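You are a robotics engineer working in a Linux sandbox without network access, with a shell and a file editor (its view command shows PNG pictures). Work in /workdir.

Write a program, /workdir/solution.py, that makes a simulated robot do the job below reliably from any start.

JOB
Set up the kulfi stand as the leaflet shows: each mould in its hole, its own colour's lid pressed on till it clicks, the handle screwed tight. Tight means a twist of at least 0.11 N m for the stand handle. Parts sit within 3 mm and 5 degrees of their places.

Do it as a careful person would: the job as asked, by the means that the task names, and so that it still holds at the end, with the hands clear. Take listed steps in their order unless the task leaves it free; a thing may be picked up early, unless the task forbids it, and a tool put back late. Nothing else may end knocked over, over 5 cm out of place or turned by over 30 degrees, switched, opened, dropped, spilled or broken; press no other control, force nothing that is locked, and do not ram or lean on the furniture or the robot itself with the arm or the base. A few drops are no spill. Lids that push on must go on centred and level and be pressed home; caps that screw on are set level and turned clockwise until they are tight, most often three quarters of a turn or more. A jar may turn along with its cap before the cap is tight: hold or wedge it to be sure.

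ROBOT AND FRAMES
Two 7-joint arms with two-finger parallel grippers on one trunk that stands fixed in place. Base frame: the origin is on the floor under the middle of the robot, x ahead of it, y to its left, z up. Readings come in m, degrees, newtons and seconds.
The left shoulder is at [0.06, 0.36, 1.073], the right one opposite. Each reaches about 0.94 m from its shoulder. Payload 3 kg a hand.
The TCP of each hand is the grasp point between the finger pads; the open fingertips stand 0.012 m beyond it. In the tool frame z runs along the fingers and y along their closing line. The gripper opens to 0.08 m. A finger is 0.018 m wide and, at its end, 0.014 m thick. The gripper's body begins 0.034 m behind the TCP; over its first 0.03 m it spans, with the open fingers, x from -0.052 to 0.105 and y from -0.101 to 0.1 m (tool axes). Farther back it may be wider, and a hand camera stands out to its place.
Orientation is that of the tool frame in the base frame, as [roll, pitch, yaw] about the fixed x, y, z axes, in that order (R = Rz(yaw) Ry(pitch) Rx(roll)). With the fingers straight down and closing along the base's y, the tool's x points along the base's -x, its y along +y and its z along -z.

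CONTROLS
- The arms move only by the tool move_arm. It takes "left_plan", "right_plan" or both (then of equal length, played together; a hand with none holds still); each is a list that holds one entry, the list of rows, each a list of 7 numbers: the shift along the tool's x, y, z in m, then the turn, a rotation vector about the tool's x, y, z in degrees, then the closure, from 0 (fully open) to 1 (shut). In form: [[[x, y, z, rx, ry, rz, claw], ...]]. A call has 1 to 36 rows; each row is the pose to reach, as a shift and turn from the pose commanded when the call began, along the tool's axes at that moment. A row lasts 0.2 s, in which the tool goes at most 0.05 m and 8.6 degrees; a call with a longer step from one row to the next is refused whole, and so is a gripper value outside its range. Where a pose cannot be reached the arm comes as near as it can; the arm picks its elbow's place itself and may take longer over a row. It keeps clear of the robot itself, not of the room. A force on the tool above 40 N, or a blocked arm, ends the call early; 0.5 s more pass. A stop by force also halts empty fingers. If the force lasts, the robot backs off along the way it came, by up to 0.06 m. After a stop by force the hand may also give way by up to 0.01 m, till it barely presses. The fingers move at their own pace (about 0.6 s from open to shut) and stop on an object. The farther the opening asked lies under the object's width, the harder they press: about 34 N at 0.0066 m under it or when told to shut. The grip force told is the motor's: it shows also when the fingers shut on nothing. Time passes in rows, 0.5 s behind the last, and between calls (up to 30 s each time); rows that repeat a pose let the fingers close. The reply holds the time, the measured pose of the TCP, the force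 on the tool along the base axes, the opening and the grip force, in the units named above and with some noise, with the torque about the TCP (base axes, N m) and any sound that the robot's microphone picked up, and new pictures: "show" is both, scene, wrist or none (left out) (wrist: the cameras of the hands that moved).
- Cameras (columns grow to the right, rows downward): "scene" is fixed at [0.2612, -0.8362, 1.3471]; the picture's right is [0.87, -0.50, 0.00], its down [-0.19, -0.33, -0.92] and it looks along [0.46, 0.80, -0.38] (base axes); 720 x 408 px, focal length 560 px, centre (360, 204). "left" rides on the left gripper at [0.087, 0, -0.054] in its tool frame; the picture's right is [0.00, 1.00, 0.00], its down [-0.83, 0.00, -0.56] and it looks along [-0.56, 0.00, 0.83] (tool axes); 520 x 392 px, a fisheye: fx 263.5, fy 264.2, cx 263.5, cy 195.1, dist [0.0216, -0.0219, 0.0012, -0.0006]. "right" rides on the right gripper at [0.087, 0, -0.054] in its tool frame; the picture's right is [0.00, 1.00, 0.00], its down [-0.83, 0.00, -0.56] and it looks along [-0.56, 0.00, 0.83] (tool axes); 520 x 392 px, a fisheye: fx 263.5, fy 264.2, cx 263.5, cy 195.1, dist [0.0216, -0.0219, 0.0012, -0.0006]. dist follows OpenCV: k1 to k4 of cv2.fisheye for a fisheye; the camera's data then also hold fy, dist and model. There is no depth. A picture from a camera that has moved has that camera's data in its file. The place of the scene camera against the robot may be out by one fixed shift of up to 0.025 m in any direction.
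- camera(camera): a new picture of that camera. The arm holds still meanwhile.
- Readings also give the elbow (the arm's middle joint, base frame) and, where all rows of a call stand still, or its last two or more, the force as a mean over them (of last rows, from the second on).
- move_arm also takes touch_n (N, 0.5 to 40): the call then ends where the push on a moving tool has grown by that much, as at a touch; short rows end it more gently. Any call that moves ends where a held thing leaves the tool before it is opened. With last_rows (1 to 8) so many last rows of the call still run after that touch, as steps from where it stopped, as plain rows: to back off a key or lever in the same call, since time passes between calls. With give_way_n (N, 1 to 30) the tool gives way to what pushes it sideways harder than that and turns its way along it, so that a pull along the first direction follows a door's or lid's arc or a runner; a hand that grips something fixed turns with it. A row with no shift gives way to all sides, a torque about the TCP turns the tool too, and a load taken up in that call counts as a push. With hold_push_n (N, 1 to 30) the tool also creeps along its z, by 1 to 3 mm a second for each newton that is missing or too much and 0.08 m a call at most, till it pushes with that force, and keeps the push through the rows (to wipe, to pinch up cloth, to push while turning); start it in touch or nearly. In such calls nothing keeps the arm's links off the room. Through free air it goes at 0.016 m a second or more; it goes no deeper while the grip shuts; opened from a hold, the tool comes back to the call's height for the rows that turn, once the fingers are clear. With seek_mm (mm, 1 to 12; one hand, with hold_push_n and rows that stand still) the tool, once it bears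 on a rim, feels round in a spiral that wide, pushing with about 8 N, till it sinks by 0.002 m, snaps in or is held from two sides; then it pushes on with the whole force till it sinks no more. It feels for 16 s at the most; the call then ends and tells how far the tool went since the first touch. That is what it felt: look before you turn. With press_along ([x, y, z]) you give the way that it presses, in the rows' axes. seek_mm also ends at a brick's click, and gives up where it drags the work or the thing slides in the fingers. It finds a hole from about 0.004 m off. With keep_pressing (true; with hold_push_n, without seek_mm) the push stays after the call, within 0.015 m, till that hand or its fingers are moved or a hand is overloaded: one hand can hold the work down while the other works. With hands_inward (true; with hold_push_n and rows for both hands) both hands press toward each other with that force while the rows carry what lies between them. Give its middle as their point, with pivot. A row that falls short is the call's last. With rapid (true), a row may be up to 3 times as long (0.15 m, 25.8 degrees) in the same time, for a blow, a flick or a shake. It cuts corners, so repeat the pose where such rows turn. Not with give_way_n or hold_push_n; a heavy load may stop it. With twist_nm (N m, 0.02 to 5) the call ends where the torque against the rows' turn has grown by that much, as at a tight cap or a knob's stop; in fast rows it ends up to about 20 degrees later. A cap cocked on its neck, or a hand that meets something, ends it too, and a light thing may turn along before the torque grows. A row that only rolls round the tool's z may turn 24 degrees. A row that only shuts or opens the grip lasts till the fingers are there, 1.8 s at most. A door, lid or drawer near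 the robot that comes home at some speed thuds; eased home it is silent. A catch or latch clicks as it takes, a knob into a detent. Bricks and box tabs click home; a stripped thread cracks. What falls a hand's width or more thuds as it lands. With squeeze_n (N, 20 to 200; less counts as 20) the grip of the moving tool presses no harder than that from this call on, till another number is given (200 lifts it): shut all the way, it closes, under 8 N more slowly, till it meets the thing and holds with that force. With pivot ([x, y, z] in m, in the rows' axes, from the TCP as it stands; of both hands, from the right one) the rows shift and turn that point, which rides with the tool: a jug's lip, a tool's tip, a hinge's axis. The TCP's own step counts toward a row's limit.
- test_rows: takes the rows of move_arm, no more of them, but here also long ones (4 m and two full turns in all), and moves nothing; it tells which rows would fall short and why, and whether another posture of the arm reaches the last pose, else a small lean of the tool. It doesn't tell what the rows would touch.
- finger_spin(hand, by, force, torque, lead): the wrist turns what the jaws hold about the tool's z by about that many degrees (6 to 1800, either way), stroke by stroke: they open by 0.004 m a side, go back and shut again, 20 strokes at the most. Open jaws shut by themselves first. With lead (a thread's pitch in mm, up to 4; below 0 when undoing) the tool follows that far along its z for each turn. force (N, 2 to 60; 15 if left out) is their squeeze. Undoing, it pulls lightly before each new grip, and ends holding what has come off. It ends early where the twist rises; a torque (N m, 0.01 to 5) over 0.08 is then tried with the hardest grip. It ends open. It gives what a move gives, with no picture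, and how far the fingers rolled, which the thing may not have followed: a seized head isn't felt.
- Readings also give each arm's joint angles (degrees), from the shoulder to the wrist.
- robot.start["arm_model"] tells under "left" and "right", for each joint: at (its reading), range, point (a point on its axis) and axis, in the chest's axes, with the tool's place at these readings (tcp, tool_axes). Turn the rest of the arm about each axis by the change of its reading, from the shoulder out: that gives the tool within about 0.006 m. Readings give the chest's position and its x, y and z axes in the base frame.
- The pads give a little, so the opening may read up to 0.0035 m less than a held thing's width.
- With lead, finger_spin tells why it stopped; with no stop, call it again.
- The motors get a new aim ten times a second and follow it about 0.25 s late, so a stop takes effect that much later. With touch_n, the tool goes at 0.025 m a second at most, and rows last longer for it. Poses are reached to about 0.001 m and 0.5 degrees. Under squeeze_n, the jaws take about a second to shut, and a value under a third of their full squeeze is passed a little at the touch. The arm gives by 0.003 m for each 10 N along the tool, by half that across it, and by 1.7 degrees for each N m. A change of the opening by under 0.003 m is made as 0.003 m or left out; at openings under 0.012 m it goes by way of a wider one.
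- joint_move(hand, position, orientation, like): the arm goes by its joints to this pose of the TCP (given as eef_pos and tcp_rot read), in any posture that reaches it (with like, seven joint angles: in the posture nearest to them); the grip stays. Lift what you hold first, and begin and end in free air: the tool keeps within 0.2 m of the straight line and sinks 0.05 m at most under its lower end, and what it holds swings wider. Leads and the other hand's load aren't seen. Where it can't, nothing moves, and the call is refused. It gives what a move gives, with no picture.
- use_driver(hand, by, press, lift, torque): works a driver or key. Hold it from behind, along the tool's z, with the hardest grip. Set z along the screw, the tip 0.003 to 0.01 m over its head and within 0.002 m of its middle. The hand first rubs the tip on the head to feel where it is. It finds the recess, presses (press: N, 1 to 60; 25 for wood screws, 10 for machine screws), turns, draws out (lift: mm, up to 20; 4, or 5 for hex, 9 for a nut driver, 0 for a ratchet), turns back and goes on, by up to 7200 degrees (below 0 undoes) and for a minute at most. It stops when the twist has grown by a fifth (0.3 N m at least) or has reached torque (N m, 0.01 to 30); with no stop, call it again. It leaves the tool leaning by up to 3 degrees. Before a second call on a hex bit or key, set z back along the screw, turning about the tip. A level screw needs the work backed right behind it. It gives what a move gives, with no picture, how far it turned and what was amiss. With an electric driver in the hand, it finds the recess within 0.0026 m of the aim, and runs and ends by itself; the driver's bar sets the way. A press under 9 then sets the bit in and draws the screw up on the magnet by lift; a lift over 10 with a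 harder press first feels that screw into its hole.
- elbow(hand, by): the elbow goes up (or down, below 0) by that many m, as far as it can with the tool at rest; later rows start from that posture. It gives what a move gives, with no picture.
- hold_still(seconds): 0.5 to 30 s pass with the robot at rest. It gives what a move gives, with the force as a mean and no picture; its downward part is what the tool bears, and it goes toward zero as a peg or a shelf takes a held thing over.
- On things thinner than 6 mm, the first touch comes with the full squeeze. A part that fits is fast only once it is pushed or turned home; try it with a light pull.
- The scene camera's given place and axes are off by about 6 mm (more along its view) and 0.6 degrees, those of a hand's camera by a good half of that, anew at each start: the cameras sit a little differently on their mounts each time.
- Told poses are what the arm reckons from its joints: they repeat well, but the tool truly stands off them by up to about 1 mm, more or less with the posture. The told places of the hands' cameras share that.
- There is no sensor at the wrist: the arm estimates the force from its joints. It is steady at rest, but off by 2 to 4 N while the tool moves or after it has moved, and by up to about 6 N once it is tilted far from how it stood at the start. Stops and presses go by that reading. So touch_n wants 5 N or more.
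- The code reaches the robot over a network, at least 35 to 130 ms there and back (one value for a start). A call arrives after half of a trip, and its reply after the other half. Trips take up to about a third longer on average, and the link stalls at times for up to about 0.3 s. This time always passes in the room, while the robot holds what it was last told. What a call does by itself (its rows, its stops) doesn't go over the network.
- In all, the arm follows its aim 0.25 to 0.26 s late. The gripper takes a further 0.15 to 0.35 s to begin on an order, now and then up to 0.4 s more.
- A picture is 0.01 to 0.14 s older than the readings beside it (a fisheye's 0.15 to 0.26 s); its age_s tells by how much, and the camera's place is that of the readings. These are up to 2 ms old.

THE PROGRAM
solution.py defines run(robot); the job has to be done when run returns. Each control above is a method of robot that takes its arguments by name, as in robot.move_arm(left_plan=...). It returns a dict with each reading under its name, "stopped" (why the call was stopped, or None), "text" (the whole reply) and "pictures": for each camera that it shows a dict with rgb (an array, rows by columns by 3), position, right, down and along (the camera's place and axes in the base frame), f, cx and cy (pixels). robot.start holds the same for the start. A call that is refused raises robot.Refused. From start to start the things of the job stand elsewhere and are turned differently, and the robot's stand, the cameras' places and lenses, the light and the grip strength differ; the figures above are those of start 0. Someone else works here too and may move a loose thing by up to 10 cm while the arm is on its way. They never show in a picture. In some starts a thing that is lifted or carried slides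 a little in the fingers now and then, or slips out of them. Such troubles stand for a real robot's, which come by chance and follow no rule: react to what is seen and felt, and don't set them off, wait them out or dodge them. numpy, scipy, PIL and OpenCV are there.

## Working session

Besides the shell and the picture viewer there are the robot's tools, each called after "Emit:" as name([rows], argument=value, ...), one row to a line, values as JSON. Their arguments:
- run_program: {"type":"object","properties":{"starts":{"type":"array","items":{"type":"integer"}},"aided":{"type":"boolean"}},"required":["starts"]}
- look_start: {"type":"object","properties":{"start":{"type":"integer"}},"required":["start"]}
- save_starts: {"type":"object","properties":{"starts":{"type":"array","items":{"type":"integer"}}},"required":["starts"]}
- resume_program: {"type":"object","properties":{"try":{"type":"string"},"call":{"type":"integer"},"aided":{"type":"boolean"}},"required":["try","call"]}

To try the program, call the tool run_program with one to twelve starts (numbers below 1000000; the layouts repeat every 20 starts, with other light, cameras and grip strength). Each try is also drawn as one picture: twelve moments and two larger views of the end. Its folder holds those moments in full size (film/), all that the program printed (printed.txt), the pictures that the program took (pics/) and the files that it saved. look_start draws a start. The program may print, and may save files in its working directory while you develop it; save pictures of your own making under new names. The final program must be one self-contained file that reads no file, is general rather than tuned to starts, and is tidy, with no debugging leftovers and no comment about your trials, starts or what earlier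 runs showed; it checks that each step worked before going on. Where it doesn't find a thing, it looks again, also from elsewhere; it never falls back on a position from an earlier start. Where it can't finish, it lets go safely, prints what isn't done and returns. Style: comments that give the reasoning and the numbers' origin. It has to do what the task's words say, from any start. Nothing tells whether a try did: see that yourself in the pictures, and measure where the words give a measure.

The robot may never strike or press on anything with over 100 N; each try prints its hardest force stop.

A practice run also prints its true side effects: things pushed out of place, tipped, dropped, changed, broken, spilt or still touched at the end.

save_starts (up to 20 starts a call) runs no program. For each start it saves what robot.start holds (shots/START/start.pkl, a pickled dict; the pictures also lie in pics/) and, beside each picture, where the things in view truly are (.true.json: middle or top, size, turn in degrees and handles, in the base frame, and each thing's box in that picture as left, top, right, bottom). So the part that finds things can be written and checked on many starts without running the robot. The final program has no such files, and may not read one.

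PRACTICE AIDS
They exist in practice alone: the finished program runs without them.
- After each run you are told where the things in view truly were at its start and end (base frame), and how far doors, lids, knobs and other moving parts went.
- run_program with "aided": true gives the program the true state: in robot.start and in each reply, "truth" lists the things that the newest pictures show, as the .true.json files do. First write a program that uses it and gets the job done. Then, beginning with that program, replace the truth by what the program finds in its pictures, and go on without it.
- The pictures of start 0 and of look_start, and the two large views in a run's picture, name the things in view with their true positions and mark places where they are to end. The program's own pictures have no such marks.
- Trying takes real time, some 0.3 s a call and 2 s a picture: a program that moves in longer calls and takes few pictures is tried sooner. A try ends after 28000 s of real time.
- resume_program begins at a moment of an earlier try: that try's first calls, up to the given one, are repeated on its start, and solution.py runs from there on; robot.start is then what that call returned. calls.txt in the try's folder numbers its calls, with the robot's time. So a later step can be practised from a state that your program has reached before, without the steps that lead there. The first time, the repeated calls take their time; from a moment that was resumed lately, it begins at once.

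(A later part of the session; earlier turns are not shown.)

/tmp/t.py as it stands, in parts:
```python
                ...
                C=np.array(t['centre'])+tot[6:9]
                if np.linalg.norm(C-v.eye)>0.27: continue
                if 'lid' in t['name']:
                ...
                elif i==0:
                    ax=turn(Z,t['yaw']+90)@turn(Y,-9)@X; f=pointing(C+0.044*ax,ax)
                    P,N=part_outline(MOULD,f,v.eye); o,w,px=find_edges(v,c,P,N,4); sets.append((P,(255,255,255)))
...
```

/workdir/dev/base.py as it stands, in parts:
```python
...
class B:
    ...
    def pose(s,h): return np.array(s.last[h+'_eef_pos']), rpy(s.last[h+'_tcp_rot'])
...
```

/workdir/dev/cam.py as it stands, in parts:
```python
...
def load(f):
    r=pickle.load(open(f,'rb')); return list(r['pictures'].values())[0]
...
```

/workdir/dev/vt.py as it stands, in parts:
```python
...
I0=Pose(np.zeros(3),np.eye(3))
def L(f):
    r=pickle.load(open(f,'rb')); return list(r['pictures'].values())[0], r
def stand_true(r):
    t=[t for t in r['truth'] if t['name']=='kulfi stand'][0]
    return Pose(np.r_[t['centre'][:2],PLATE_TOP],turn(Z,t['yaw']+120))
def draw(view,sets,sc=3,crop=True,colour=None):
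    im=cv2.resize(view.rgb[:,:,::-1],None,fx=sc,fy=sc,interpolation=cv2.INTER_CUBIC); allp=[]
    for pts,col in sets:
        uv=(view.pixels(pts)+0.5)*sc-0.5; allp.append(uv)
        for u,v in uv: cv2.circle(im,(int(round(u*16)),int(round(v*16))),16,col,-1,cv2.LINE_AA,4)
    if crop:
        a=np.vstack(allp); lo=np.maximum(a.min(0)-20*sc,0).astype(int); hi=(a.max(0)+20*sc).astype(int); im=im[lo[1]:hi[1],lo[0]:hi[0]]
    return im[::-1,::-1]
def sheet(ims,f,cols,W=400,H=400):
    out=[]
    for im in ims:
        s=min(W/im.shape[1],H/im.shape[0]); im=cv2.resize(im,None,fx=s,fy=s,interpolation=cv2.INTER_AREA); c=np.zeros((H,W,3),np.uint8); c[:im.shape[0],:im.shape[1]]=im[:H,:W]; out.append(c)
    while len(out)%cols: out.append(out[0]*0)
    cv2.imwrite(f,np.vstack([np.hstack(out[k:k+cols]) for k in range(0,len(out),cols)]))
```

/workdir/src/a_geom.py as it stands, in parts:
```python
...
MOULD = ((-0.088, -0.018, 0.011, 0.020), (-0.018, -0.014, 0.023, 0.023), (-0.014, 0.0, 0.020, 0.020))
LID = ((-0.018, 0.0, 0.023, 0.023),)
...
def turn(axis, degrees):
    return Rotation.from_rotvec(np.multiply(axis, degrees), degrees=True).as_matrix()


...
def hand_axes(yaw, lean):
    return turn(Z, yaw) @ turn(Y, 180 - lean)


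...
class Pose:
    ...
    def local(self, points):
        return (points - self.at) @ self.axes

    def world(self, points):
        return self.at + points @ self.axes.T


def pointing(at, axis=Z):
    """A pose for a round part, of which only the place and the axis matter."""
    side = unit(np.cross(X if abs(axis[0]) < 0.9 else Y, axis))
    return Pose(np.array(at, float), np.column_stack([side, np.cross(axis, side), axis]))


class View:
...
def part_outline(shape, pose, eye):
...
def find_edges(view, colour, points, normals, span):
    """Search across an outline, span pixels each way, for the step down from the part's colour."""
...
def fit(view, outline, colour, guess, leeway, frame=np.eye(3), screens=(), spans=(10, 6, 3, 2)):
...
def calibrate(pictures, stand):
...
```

View /workdir/v/a.png

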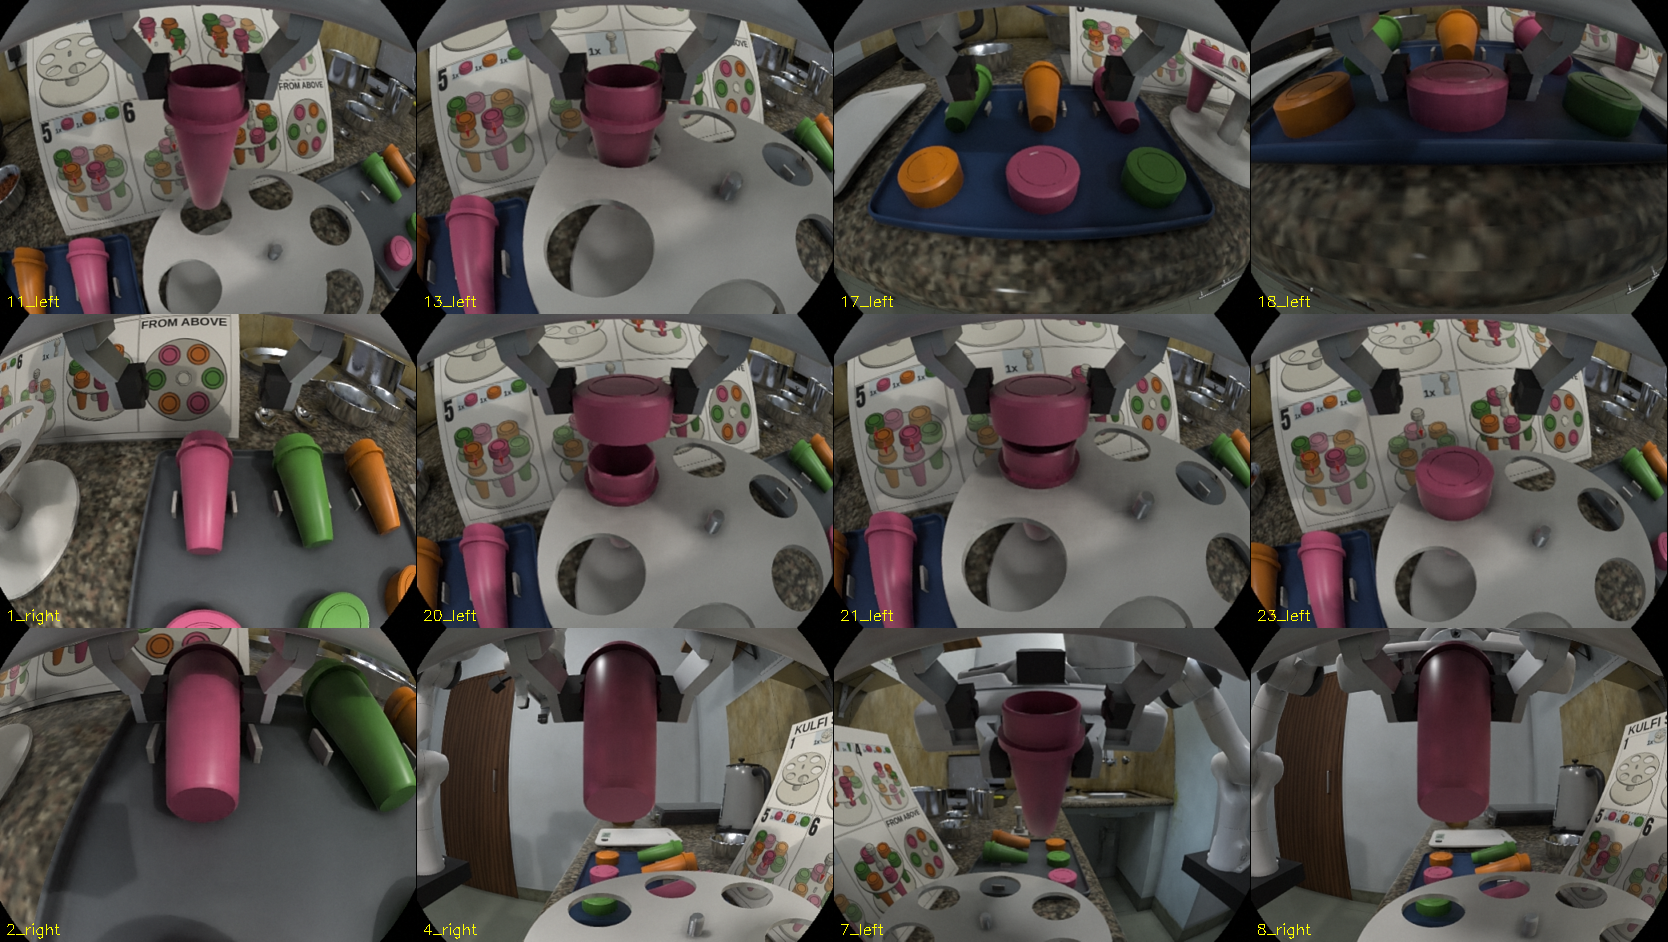

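```bash
cd /workdir; sed -i 's/>0.27: continue/>0.36: continue/' /tmp/t.py; python3 /tmp/t.py
```

```text
24 [ 0.   -1.27 -0.16  0.05  0.97] [0.   0.56 0.49 0.23 0.03]
41 [ 2.12 -1.98 -0.   -0.16  0.96] [0.5  0.89 0.95 0.19 0.08]
-88.0 -1.1 215 [-3.27 -2.47 -1.63]
-88.0 -0.5 45 [-2.02 -1.1  -0.02]
-87.0 -0.5 30 [-1.86 -1.23 -0.19]
-85.0 -0.5 30 [-1.69 -0.53  0.07]
-75.0 -0.5 30 [-1.15 -0.61 -0.11]
-65.0 -0.5 30 [-1.02 -0.63 -0.24]
-55.0 -0.5 30 [-1.03 -0.68 -0.21]
-45.0 -0.5 30 [-1.34 -0.69 -0.11]
-35.0 -0.5 30 [-1.87 -0.77  0.19]
-25.0 -0.5 28 [-2.2  -0.65  0.97]
-18.0 -1.1 100 [-3.14 -1.17  0.79]
-18.0 -0.5 149 [-3.9  -2.37  0.27]
-17.0 -0.5 30 [-3.6  -2.23  0.51]
-15.0 -0.5 30 [-3.26 -1.89  0.99]
-14.0 -0.5 152 [-2.81 -0.87  1.17]
-14.0 0.5 61 [-1.6  -0.1   1.66]
-7.0 -0.5 22 [-1.95 -0.08  1.67]
-5.0 -0.5 30 [-2.48 -0.26  1.75]
-3.0 -0.5 30 [-2.98 -0.68  1.8 ]
-1.0 -0.5 30 [-3.17 -0.83  1.52]
-0.0 -0.5 144 [-3.38 -0.19  0.95]
-0.0 0.5 326 [-1.54 -0.87 -0.39]
```

```bash
cd /workdir; sed -i "s/t\['yaw'\]+90)@turn/t['yaw']+88)@turn/" /tmp/t.py; python3 /tmp/t.py | tail -23; cat > /tmp/u.py <<'E'
exec(open('dev/vt.py').read())
from functools import partial
P={k:L(glob.glob(f'runs/004_start0/{k}_*.pkl')[0]) for k in (7,11,13,14,15,17,18,20,21,23)}
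T=stand_true(P[11][1]); e,st,q,tot=calibrate([P[k][0] for k in (7,11,13,20,23)],T); print(q,tot[:9]*1e3)
ims=[]
for k,sh,top in((7,MOULD,0.044),(11,MOULD,0.044),(15,MOULD[1:],0.044),(17,LID,.009),(20,LID,.009),(23,LID,.009)):
    p,r=P[k]; v=View(p,e); tcp=v.camera.world(np.array([0,0.042,0.093]))
    t=min([t for t in r['truth'] if t['name']==('pink mould lid' if sh is LID else 'pink kulfi mould')],key=lambda t:np.linalg.norm(t['centre']-tcp))
    ax=Z if k!=7 else turn(X,-36)@Z
    g=pointing(t['centre']+tot[6:9]+top*ax,ax)
    f,q=fit(v,partial(part_outline,sh),'pink',g,[.003,.003,.003,3,3,3]); print(k,t['centre'],t['tilt'],(f.at-g.at)*1e3,(f.axis-g.axis)*57.3,q)
    ims.append(draw(v,[(part_outline(sh,f,v.eye)[0],(255,255,255))],5))
sheet(ims,'v/a.png',3,520,560)
E
python3 /tmp/u.py
```

```text
24 [ 0.   -1.27 -0.16  0.05  0.97] [0.   0.56 0.49 0.23 0.03]
41 [ 2.12 -1.98 -0.   -0.16  0.96] [0.5  0.89 0.95 0.19 0.08]
-88.0 -1.1 212 [-3.27 -2.32 -1.47]
-88.0 -0.5 45 [-2.08 -0.97  0.02]
-87.0 -0.5 30 [-1.86 -0.76 -0.27]
-85.0 -0.5 30 [-1.41 -0.81 -0.16]
-75.0 -0.5 30 [-1.26 -0.7  -0.21]
-65.0 -0.5 30 [-1.23 -0.77 -0.07]
-55.0 -0.5 30 [-1.08 -0.68 -0.01]
-45.0 -0.5 30 [-1.34 -0.78 -0.17]
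-35.0 -0.5 30 [-1.49 -0.8  -0.2 ]
-25.0 -0.5 28 [-1.44 -0.7   0.06]
-18.0 -1.1 94 [-2.05 -1.24 -0.25]
-18.0 -0.5 149 [-2.93 -2.   -0.82]
-17.0 -0.5 30 [-2.84 -1.91 -0.72]
-15.0 -0.5 30 [-2.31 -1.48 -0.13]
-14.0 -0.5 152 [-1.84 -1.12  0.33]
-14.0 0.5 62 [-0.85  0.04  0.79]
-5.0 -0.5 30 [-1.38 -0.38  0.52]
-3.0 -0.5 30 [-1.64 -0.71  0.42]
-1.0 -0.5 30 [-1.84 -0.82  0.27]
0.0 -0.5 147 [-1.99 -1.01 -0.12]
0.0 0.5 326 [-1.21 -0.88 -0.55]
0.6909903201787044 [-0.52  2.1   2.01  0.12  6.03 -0.99 -1.26 -0.72 -0.  ]
7 [0.705, -0.005, 1.049] 35 [ 0.57 -4.81  2.39] [ 0.59  1.12 -0.84] 0.6289308176100629
11 [0.797, 0.029, 1.001] 0 [ 5.65 -2.01 -2.29] [-0.39  0.95 -0.01] 0.5723270440251572
15 [0.797, 0.029, 0.916] 0 [ 1.52 -1.36 -4.07] [ 0.73 -0.89 -0.01] 0.9347826086956522
17 [0.678, 0.23, 0.873] 0 [ 2.17 -0.71 -1.65] [ 2.19 -0.58 -0.04] 0.9354838709677419
20 [0.794, 0.028, 0.994] 0 [ 0.73  0.3  -0.21] [ 0.88 -0.55 -0.01] 0.6630434782608695
23 [0.797, 0.029, 0.955] 0 [-2.27  1.46 -2.2 ] [-2.15  0.39 -0.04] 0.978494623655914
```

View /workdir/v/a.png

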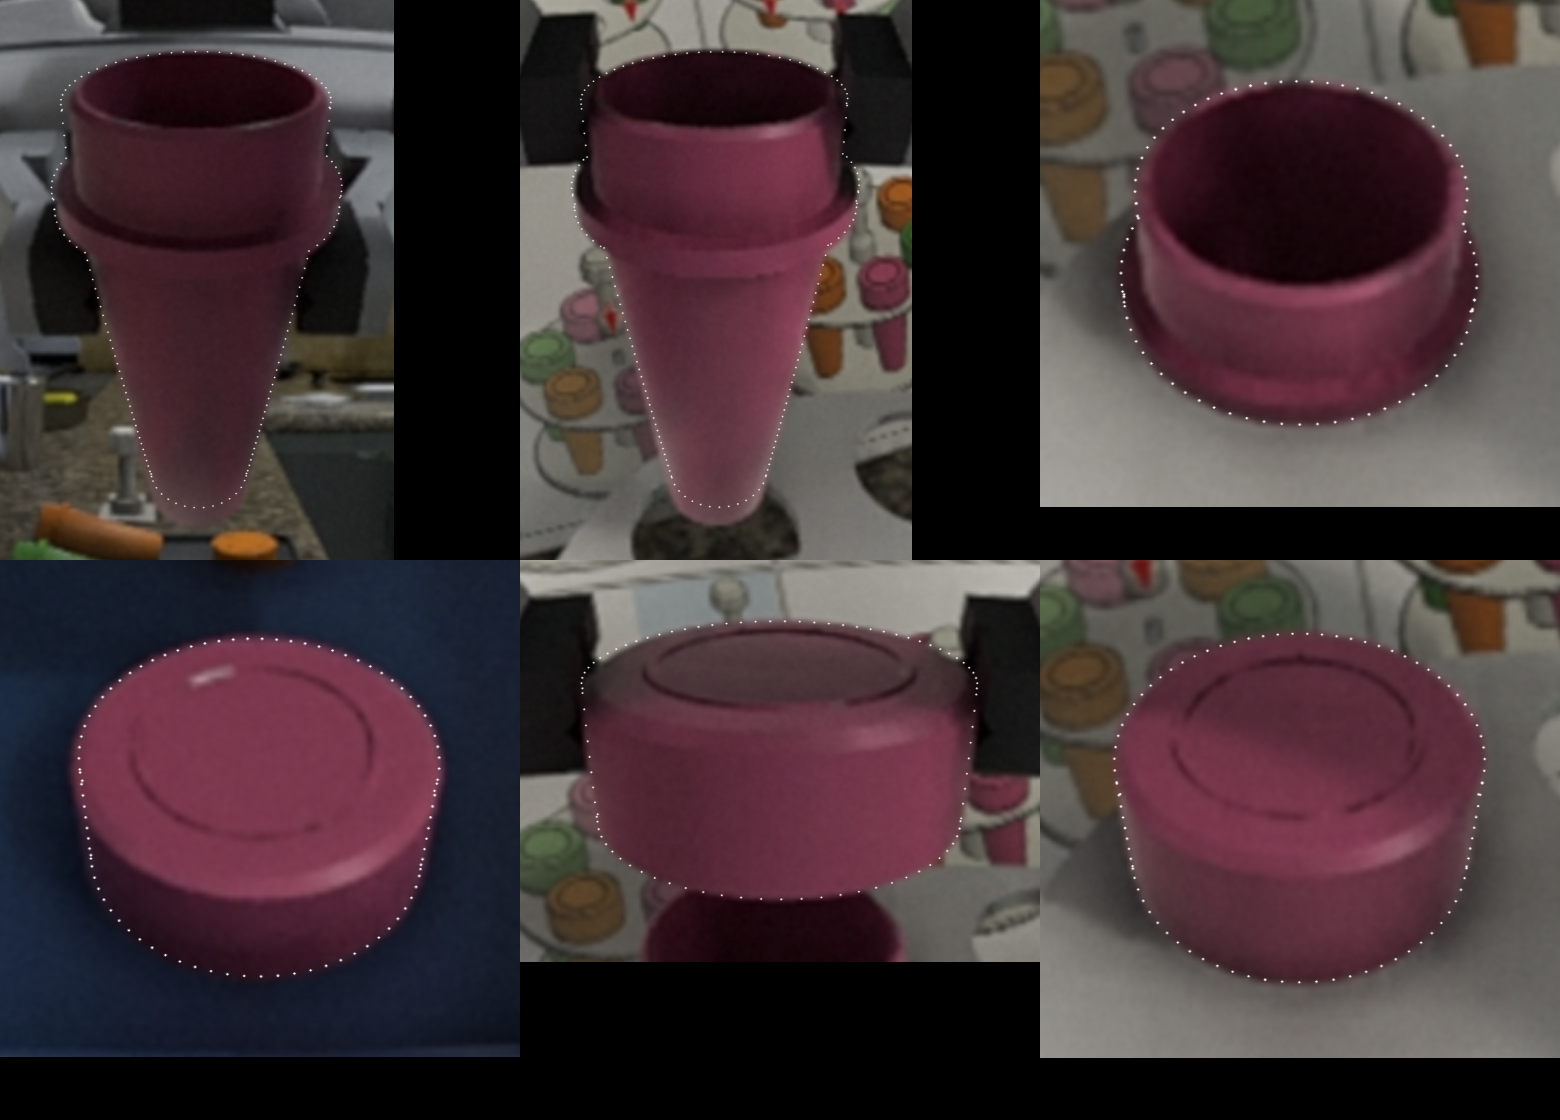

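```bash
cd /workdir; cat > /tmp/u.py <<'E'
exec(open('dev/vt.py').read())
from functools import partial
from scipy.optimize import minimize
P={k:L(glob.glob(f'runs/004_start0/{k}_*.pkl')[0]) for k in (1,7,10,11,13,14,15,17,18,19,20,21,23)}
def seed(k,name,top,ax):
    p,r=P[k]; v=View(p,I0); tcp=v.camera.world(np.array([0,0.042,0.093]))
    t=min([t for t in r['truth'] if t['name']==name],key=lambda t:np.linalg.norm(t['centre']-tcp)); return v,pointing(t['centre']+top*ax,ax)
def mould(x): return ((-0.088,x[2],x[0],x[1]),(x[2],x[3],0.023,0.023),(x[3],0,x[4],x[5]))
def lid(x): return ((-x[0],-x[1],0.023,0.023),(-x[1],0,0.023,0.023-x[2]))
M=[(*seed(7,'pink kulfi mould',.044,turn(X,-36)@Z),0),(*seed(10,'pink kulfi mould',.044,turn(X,-36)@Z),0),(*seed(11,'pink kulfi mould',.044,Z),0),(*seed(15,'pink kulfi mould',.044,Z),1),(*seed(1,'pink kulfi mould',.044,turn(Y,81)@Z),0)]
LL=[(*seed(k,'pink mould lid',.009,Z),0) for k in (17,19,20,23)]
def cost(x,make,S,show=False):
    c=0; ims=[]
    for i,(v,g,cut) in enumerate(S):
        sh=make(x)[cut:]; f,q=fit(v,partial(part_outline,sh),'pink',g,[.01,.01,.01,1,1,1],spans=(10,6,4,3) if show else (4,3))
        if show: S[i]=(v,Pose(f.at,g.axes),cut); print((f.at-g.at)*1e3,q)
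        Pp,N=part_outline(sh,f,v.eye); o,w,px=find_edges(v,'pink',Pp,N,4); c+=np.sum(w*np.log1p((o/px/0.7)**2))/w.sum()
        if show: ims.append(draw(v,[(Pp,(255,255,255))],5))
    return ims if show else c/len(S)
ims=[]
for make,S,x in((mould,M,np.array([.0105,.019,-.018,-.014,.019,.019])),(lid,LL,np.array([.0175,.0015,.0015]))):
    cost(x,make,S,True); best=cost(x,make,S)
    for d in (0.0008,0.0004,0.0004,0.0002,0.0002):
        for i in range(len(x)):
            for sg in (1,-1):
                y=x.copy(); y[i]+=sg*d; c=cost(y,make,S)
                if c<best: best,x=c,y; break
        print(x*1e3,best)
    ims+=cost(x,make,S,True)
sheet(ims,'v/a.png',5,330,420)
E
python3 /tmp/u.py
```

```text
[-1.3  -1.76  0.64] 0.7261146496815286
[-1.77 -1.39  0.41] 0.5987261146496815
[-0.72 -1.39 -1.2 ] 0.5833333333333334
[-3.25 -1.04 -3.21] 0.8461538461538461
[-3.22  0.84  0.85] 1.0
[ 11.3  19.8 -17.2 -14.   19.8  19.8] 0.5218485444385406
[ 11.7  19.8 -17.6 -14.   19.8  19.8] 0.5090542853894756
[ 11.7  19.4 -18.  -14.   19.4  19.4] 0.46762705139972055
[ 11.5  19.4 -18.2 -14.   19.4  19.6] 0.4582144966093408
[ 11.5  19.4 -18.2 -14.   19.4  19.6] 0.4582144966093408
[-0.04 -2.96  0.73] 0.8164556962025317
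[ 0.   -2.74  0.42] 0.6518987341772152
[ 2.23 -0.83 -1.25] 0.6708860759493671
[ 0.67 -0.39 -0.95] 0.9662921348314607
[ 1.14 -0.06 -1.29] 0.9736842105263158
[-3.79 -1.48  0.14] 0.9424460431654677
[-4.74 -0.78  0.38] 0.8828828828828829
[-4.    0.83 -0.29] 0.6160714285714286
[-5.49  1.27 -0.96] 0.8372093023255814
[16.7  1.5  2.3] 0.2675569521071227
[16.7  1.5  2.3] 0.2675569521071227
[16.7  1.5  2.3] 0.2675569521071227
[16.7  1.5  2.3] 0.2675569521071227
[16.7  1.5  2.3] 0.2675569521071227
[-0.54  0.03  0.28] 0.9253731343283582
[-0.97 -0.02  0.11] 0.9316239316239316
[-1.2   0.44  0.26] 0.6495726495726496
[ 0.1  -0.04  0.05] 0.8368794326241135
```

View /workdir/v/a.png

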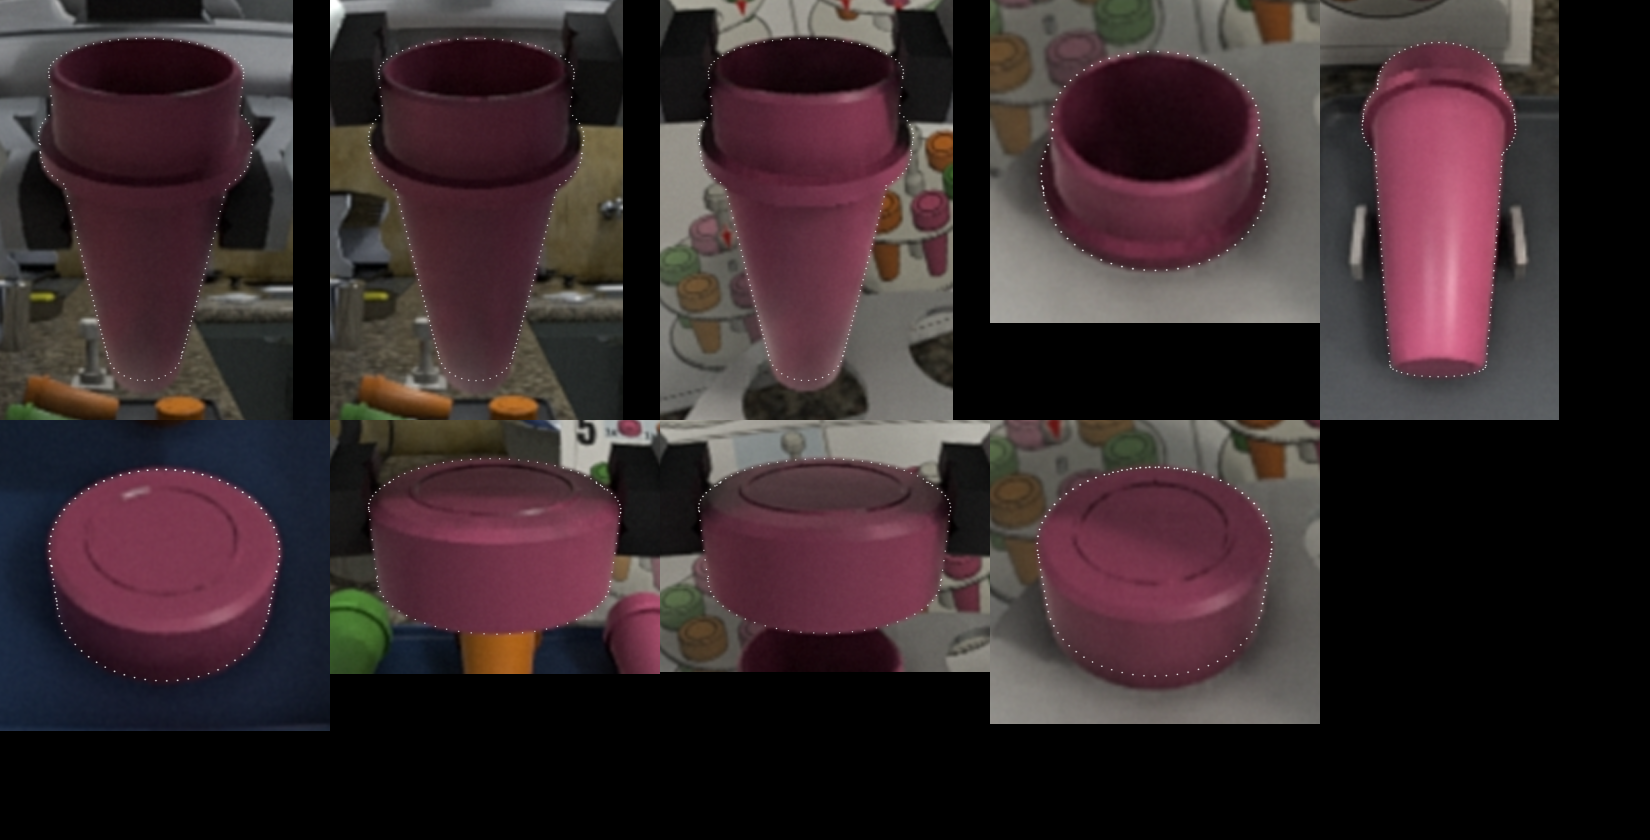

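```bash
cd /workdir; ls runs/004_start0/*scene* runs/005_start13/*scene*; python3 - <<'E'
exec(open('dev/vt.py').read())
ims=[]
for f,box in (('runs/004_start0/7_left.pkl',None),('runs/004_start0/2_right.pkl',None)):
    ims.append(L(f)[0]['rgb'][::-1,::-1,::-1])
for f in ('runs/004_start0/6_scene.pkl','runs/004_start0/12_scene.pkl'):
    ims.append(L(f)[0]['rgb'][:,:,::-1])
ims=[cv2.resize(np.clip(i.astype(float)*1.3,0,255).astype(np.uint8),None,fx=2,fy=2,interpolation=cv2.INTER_CUBIC) for i in ims]
sheet(ims,'v/a.png',2,900,600)
E
```

```text
runs/004_start0/12_scene.pkl
runs/004_start0/16_scene.pkl
runs/004_start0/24_scene.pkl
runs/004_start0/6_scene.pkl
runs/004_start0/9_scene.pkl
runs/005_start13/10_scene.pkl
runs/005_start13/20_scene.pkl
runs/005_start13/5_scene.pkl
```

View /workdir/v/a.png

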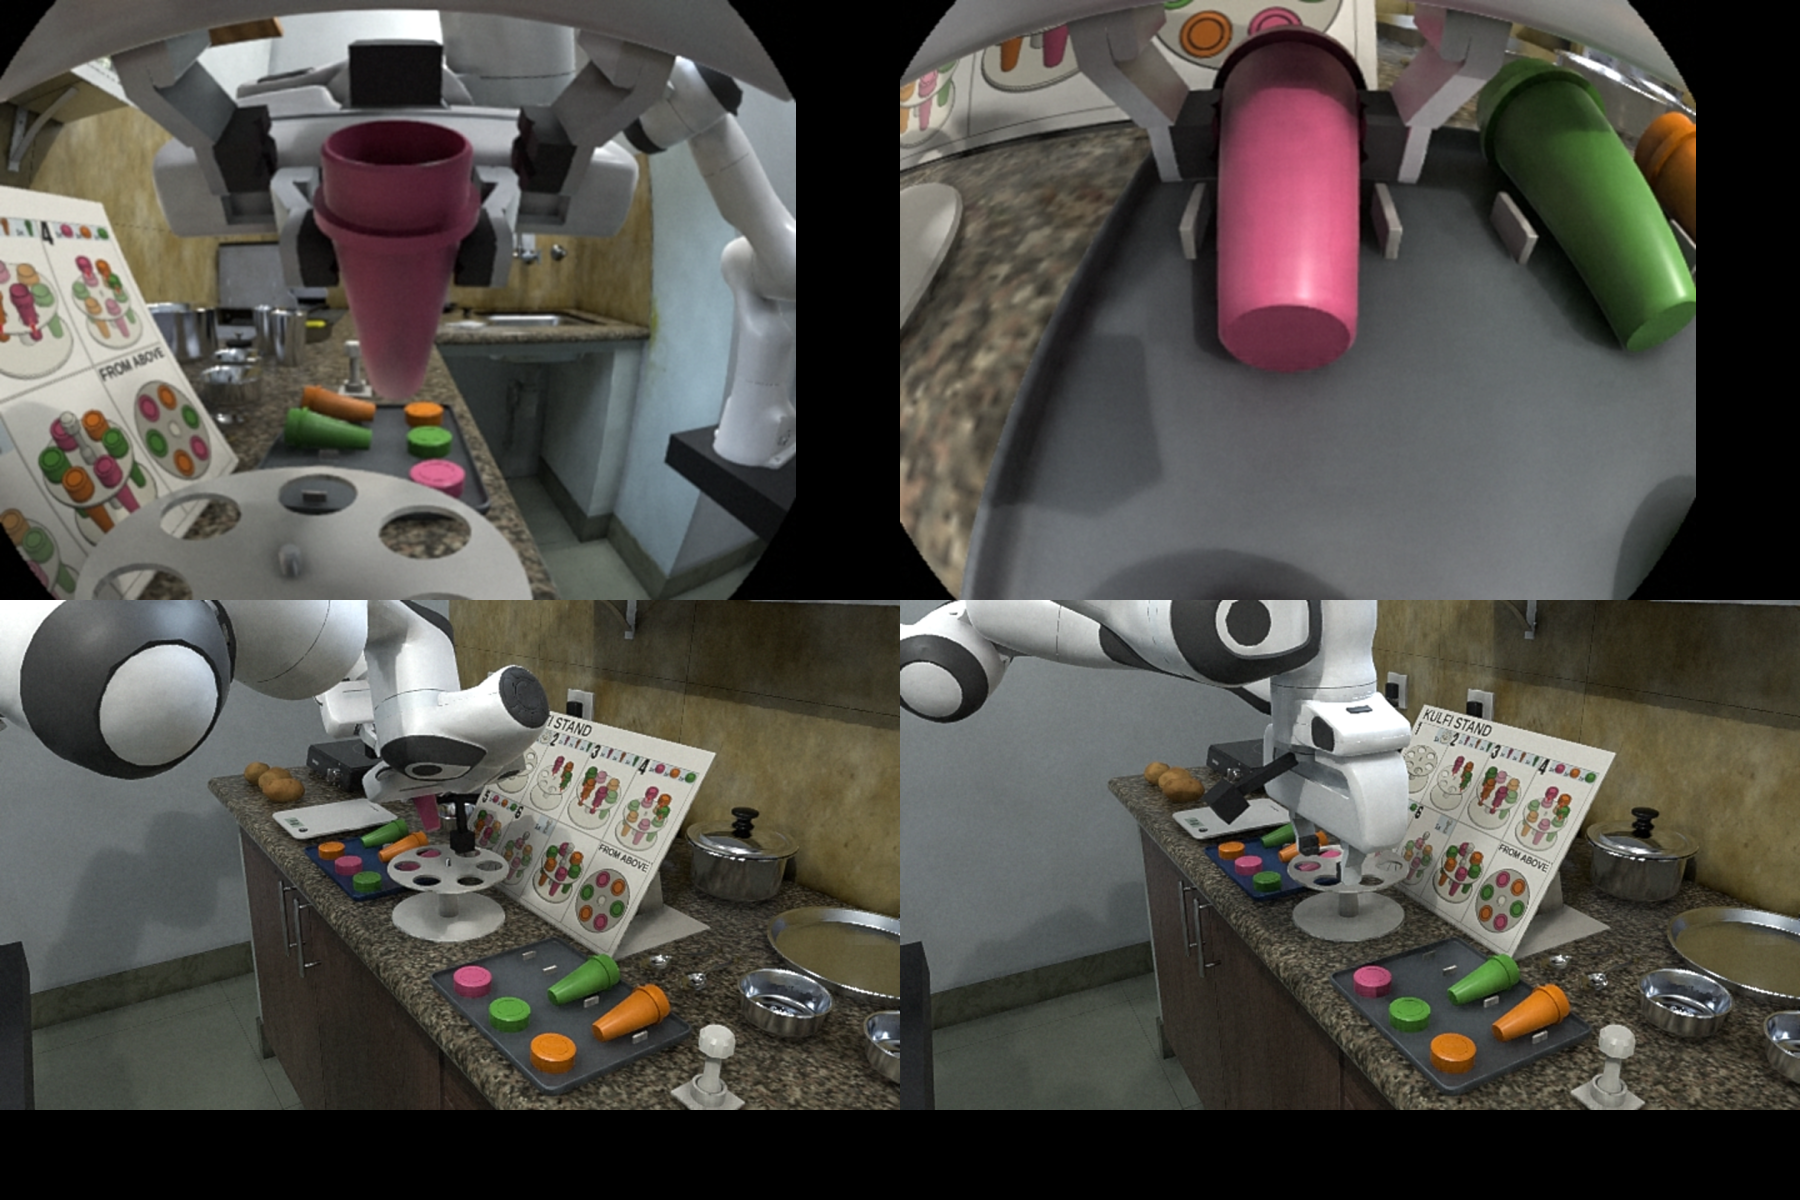

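```bash
cd /workdir; cat > dev/lay.py <<'E'
def layout(k):
    T={}
    for c in ('scene','left','right'):
        for t in json.load(open(f'/workdir/shots/{k}/pics/000_{c}.true.json'))['things']: T[(t['name'],tuple(t.get('centre',[0])))]=t
    return list(T.values())
E
cat > /tmp/t.py <<'E'
exec(open('dev/vt.py').read()); exec(open('dev/lay.py').read())
import itertools
palm=np.array([[x,y,z] for x in(-.022,0,.022) for y in np.linspace(-.101,.101,21) for z in (-.034,-.045,-.056,-.07,-.085)]+[[.105,y,-.034] for y in(-.02,.02)]+[[-.052,0,-.064]])
def reach(side,p):
    v=p.at-0.207*p.axis-[0.06,0.36*side,1.073]; a=v@p.axis; return np.hypot(np.linalg.norm(v-a*p.axis)-0.088,a)
def cyl(P,c,r,top):
    a=np.hypot(*(P[:,:2]-c[:2]).T)-r; b=P[:,2]-top
    return np.where((a>0)&(b>0),np.hypot(a,b),np.maximum(a,b)).min()
for k in range(20):
    T=layout(k); S=np.array([t for t in T if t['name']=='kulfi stand'][0]['centre']); out=[]
    for m in [t for t in T if t['name']=='pink kulfi mould']:
        C=np.array(m['centre']); s=np.sign(C[1]-S[1]); ax=turn(Y,-9)@X; row=[]
        for fmax,along in((0,.01),(10,.01),(15,.01),(20,.01),(25,.01),(25,0.004),(30,.004)):
            best=(-1,)
            for lean,roll in itertools.product(range(-20,21,5),(0,4,8)):
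                p=Pose(C+along*ax+0.004*Z,turn(X,-s*roll)@hand_axes(s*fmax,lean))
                if reach(s,p)>0.705: continue
                P=p.world(palm); c=cyl(P,S,0.089,0.942)
                wall=((np.array([C[0]+0.073,0,0.86])-P)@[np.cos(.436),0,-np.sin(.436)]).min()
                best=max(best,(round(min(c,wall)*1e3),lean,roll))
            row.append('%3d(%3d)'%best[:2])
        print(k,'L' if s>0 else 'R',np.round((C-S)[:2]*1e3),*row)
E
python3 /tmp/t.py
```

```text
Traceback (most recent call last):
  File "/tmp/t.py", line 21, in <module>
    row.append('%3d(%3d)'%best[:2])
               ~~~~~~~~~~^~~~~~~~~
TypeError: not enough arguments for format string
```

```bash
cd /workdir; sed -i 's/best=(-1,)/best=(-99,0)/' /tmp/t.py; python3 /tmp/t.py
```

```text
0 L [ 39. 152.]  -7( -5)  -5(-10)  -3(-10)   1(-10)   9(-10)   4(-10)  16(-15)
0 R [  28. -192.]  12(-15)  17(-15)  22(-15)  27(-15)  28( -5)  28(-10)  29(  0)
1 L [ 42. 163.]  -3(-10)   0(-15)   6(-15)  13(-15)  21(-15)  17(-15)  20(-10)
1 R [  41. -177.]  -1( -5)   5( -5)  11( -5)  17( -5)  24( -5)  23(-10)  26( -5)
2 L [ 62. 158.]   0(-20)  14(-20)  21(-20)  26(-15)  21(-15)  24(-15)  19(-15)
2 R [  59. -174.]  10(-20)  22(-20)  26(-15)  30(-10)  29(  0)  31( -5)  25( -5)
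3 L [ 50. 150.]  -3(-20)  -1(-20)   7(-20)  15(-20)  19(-15)  18(-20)  17(-20)
3 R [  50. -190.]  19(-20)  26(-15)  30(-15)  33( -5)  34(  5)  33(  0)  34( 10)
4 L [ 27. 170.]  -1(-20)  -1(-20)   5(-20)  12(-20)  18(-20)  15(-20)  20(-15)
4 R [  38. -162.]  -2(-20)  -1(-20)   6(-20)  13(-20)  18(-15)  17(-20)  20(-15)
5 L [ 59. 156.]  -1(-20)  10(-20)  18(-20)  25(-20)  21(-15)  23(-15)  18(-15)
5 R [  58. -184.]  18(-20)  26(-15)  30(-10)  33( -5)  34(  5)  34(  0)  30(  5)
6 L [ 47. 161.]  -1(-20)   4(-20)  11(-20)  19(-20)  21(-10)  23(-20)  20(-15)
6 R [  48. -164.]  -1(-20)   7(-20)  14(-20)  22(-20)  23(-10)  23(-20)  20(-10)
7 L [ 31. 164.]  -6(-10)  -2(-15)   0(-15)   7(-15)  14(-15)  10(-15)  18(-15)
7 R [  26. -157.]  -7( -5)  -5(-10)  -5(-10)  -4(-10)   6(-15)   1(-15)   9(-15)
8 L [ 23. 163.]  -7( -5)  -1(-20)  -1(-20)   4(-20)  11(-20)   7(-20)  15(-20)
8 R [  27. -155.]  -7(-10)  -3(-20)  -1(-20)   0(-20)   8(-20)   4(-20)  12(-20)
9 L [ 52. 162.]  -1(-20)   9(-20)  16(-20)  24(-20)  23(-10)  24(-15)  20(-15)
9 R [  51. -172.]   4(-20)  15(-20)  22(-20)  26(-15)  28( -5)  26(-10)  24( -5)
10 L [ 50. 185.]  15(-20)  23(-20)  28(-15)  31(-10)  31(  0)  32( -5)  33(  5)
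10 R [  40. -163.]  -1(-20)   1(-20)   8(-20)  15(-20)  20(-15)  19(-20)  20(-10)
11 L [ 40. 169.]  -1(-20)   6(-20)  12(-20)  19(-20)  21(-10)  23(-20)  23(-10)
11 R [  53. -178.]  10(-20)  21(-20)  25(-15)  29(-10)  30(  0)  30(-10)  27(  0)
12 L [ 85. 170.]  23(-15)  33(-10)  37( -5)  34( -5)  27( -5)  30(-10)  23(-10)
12 R [  85. -170.]  23(-15)  33(-10)  37( -5)  34( -5)  27( -5)  30(-10)  23(-10)
13 L [ 47. 182.]  11(-20)  20(-20)  24(-15)  28(-10)  29(  0)  30(-10)  30(  5)
13 R [  46. -158.]  -2(-20)   1(-20)   9(-20)  16(-20)  21(-15)  20(-20)  20(-15)
14 L [ 23. 160.]  -7( -5)  -3(-20)  -1(-20)   1(-20)   9(-20)   5(-20)  13(-20)
14 R [  33. -158.]  -6(-20)  -1(-20)  -1(-20)   7(-20)  15(-20)  10(-20)  17(-20)
15 L [ 38. 156.]  -4(-20)  -1(-20)   1(-20)   9(-20)  17(-20)  13(-20)  18(-15)
15 R [  50. -180.]  10(-20)  21(-20)  24(-15)  28(-10)  29(  0)  30(-10)  30(  0)
16 L [ 26. 187.]   6(-15)  12(-15)  19(-20)  25(-20)  25(-10)  25(-15)  26( -5)
16 R [  16. -159.]  -8(  0)  -3(-20)  -3(-20)  -2(-15)   3(-20)   0(-20)   7(-20)
17 L [ 45. 183.]  11(-20)  20(-20)  24(-20)  28(-15)  28(  0)  30(-10)  30(  0)
17 R [  44. -176.]   4(-20)  14(-20)  20(-20)  25(-20)  25( -5)  26(-15)  26(  0)
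18 L [ 57. 181.]  15(-20)  23(-15)  30(-15)  31( -5)  32(  5)  33( -5)  29(  0)
18 R [  59. -169.]   7(-20)  18(-20)  24(-20)  28(-15)  26( -5)  30(-10)  23(-10)
19 L [ 36. 180.]   4(-20)  12(-20)  18(-20)  25(-20)  25(-10)  25(-15)  26( -5)
19 R [  37. -182.]   6(-20)  15(-20)  20(-20)  25(-20)  25( -5)  26(-15)  26(  0)
```

```bash
cd /workdir; cat > /tmp/t.py <<'E'
exec(open('dev/vt.py').read()); exec(open('dev/lay.py').read())
import itertools
palm=np.array([[x,y,z] for x in(-.022,-.011,0,.011,.022) for y in np.linspace(-.101,.101,41) for z in (-.034,)]+[[x,y,z] for x in(-.022,0,.022) for y in (-.101,.101) for z in np.arange(-.04,-.09,-.006)]+[[.105,y,-.034] for y in(-.02,.02)]+[[-.052,0,-.064]])
def tips(w): return np.array([[x,s*(w/2+t),0.012] for x in(-.009,.009) for s in(-1,1) for t in(0,.014)])
def reach(side,p):
    v=p.at-0.207*p.axis-[0.06,0.36*side,1.073]; a=v@p.axis; return np.hypot(np.linalg.norm(v-a*p.axis)-0.088,a)
def gap(shape,pose,P):
    p=pose.local(P); rho=np.hypot(p[:,0],p[:,1]); g=np.inf
    for s0,s1,r0,r1 in shape:
        a=rho-np.interp(p[:,2],(s0,s1),(r0,r1)); b=np.maximum(s0-p[:,2],p[:,2]-s1)
        g=min(g,np.where((a>0)&(b>0),np.hypot(a,b),np.maximum(a,b)).min())
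    return g
for k in (0,1,3,4,7,8,13,14,15,16):
    T=layout(k); S=np.array([t for t in T if t['name']=='kulfi stand'][0]['centre']); SP=pointing(np.r_[S[:2],0.942])
    for m in [t for t in T if t['name']=='pink kulfi mould']:
        C=np.array(m['centre']); s=np.sign(C[1]-S[1]); ax=turn(Y,-9)@X; row=[]
        if abs(C[1]-S[1])>0.165: continue
        nb=pointing(C+0.044*ax+s*0.08*Y,ax)
        for f,h,lmin in((15,.003,0),(20,.003,0),(25,.003,0),(15,.007,0),(20,.007,0),(25,.007,0),(25,.007,-10),(25,.005,-10)):
            best=(-99,0,0); a=turn(Z,s*f)@ax
            for lean,roll in itertools.product(range(lmin,21,5),range(0,25,2)):
                R=turn(a,-s*roll)@hand_axes(s*f,lean); p=Pose(C+0.012*a-h*R[:,2],R)
                if reach(s,p)>0.705 or p.world(tips(0.033))[:,2].min()<0.8715 or p.world(tips(0.066))[:,2].min()<0.867: continue
                P=p.world(palm); c=gap(((-.082,0,.089,.089),),SP,P); n=gap(MOULD,nb,P)
                wall=((np.array([C[0]+0.073,0,0.86])-P)@[np.cos(.436),0,-np.sin(.436)]).min()
                best=max(best,(round(min(c,wall,n*2)*1e3),lean,roll))
            row.append('%3d(%3d,%2d)'%best)
        print(k,'L' if s>0 else 'R',np.round((C-S)[:2]*1e3),*row)
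E
python3 /tmp/t.py
```

```text
0 L [ 39. 152.] -11(  0, 6)  -5(  0, 6)   3(  0, 2)   3(  0,14)   4(  0,14)   7(  0,14)  10(-10,10)  10(-10, 0)
1 L [ 42. 163.]  -2(  0, 6)   5(  0, 6)  12(  0, 6)   6(  0,14)   9(  0,14)  15(  0,14)  19(-10, 6)  19(-10, 6)
3 L [ 50. 150.]  -6(  0, 6)   2(  0, 6)  10(  0, 6)   4(  0,14)   6(  0,14)  11(  0,14)  17(-10, 8)  16(-10, 6)
4 R [  38. -162.]  -5(  0, 6)   1(  0, 6)   8(  0, 6)   5(  0,14)   7(  0,14)  12(  0,14)  16(-10, 8)  15(-10, 6)
7 L [ 31. 164.]  -8(  0, 6)  -2(  0, 6)   5(  0, 6)   5(  0,14)   6(  0,14)   9(  0,14)  13(-10,10)  12(-10, 6)
7 R [  26. -157.] -11(  0, 6) -10(  0, 6)  -3(  0, 6)   2(  0,14)   3(  0,14)   5(  0,14)   5(  0,14)   3(-10, 6)
8 L [ 23. 163.] -11(  0, 6)  -7(  0, 6)  -1(  0, 6)   3(  0,14)   5(  0,14)   6(  0,14)   8(-10,10)   6(-10, 6)
8 R [  27. -155.] -11(  0, 6) -11(  0, 6)  -4(  0, 6)   2(  0,14)   3(  0,14)   5(  0,14)   5(  0,14)   3(-10, 6)
13 R [  46. -158.]  -3(  0, 6)   4(  0, 6)  12(  0, 6)   6(  0,14)   8(  0,14)  14(  0,14)  19(-10, 6)  19(-10, 4)
14 L [ 23. 160.] -11(  0, 6) -10(  0, 6)  -3(  0, 6)   3(  0,14)   4(  0,14)   5(  0,14)   6(-10,10)   4(-10, 6)
14 R [  33. -158.] -11(  0, 6)  -5(  0, 6)   2(  0, 6)   3(  0,14)   5(  0,14)   7(  0,14)  10(-10,10)   9(-10, 6)
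15 L [ 38. 156.] -10(  0, 6)  -3(  0, 6)   4(  0, 6)   3(  0,14)   5(  0,14)   8(  0,14)  12(-10,10)  11(-10, 6)
16 R [  16. -159.] -11(  0, 6) -11(  0, 6)  -8(  0, 6)   2(  0,14)   3(  0,14)   4(  0,14)   4(  0,14)  -1(-10, 6)
```

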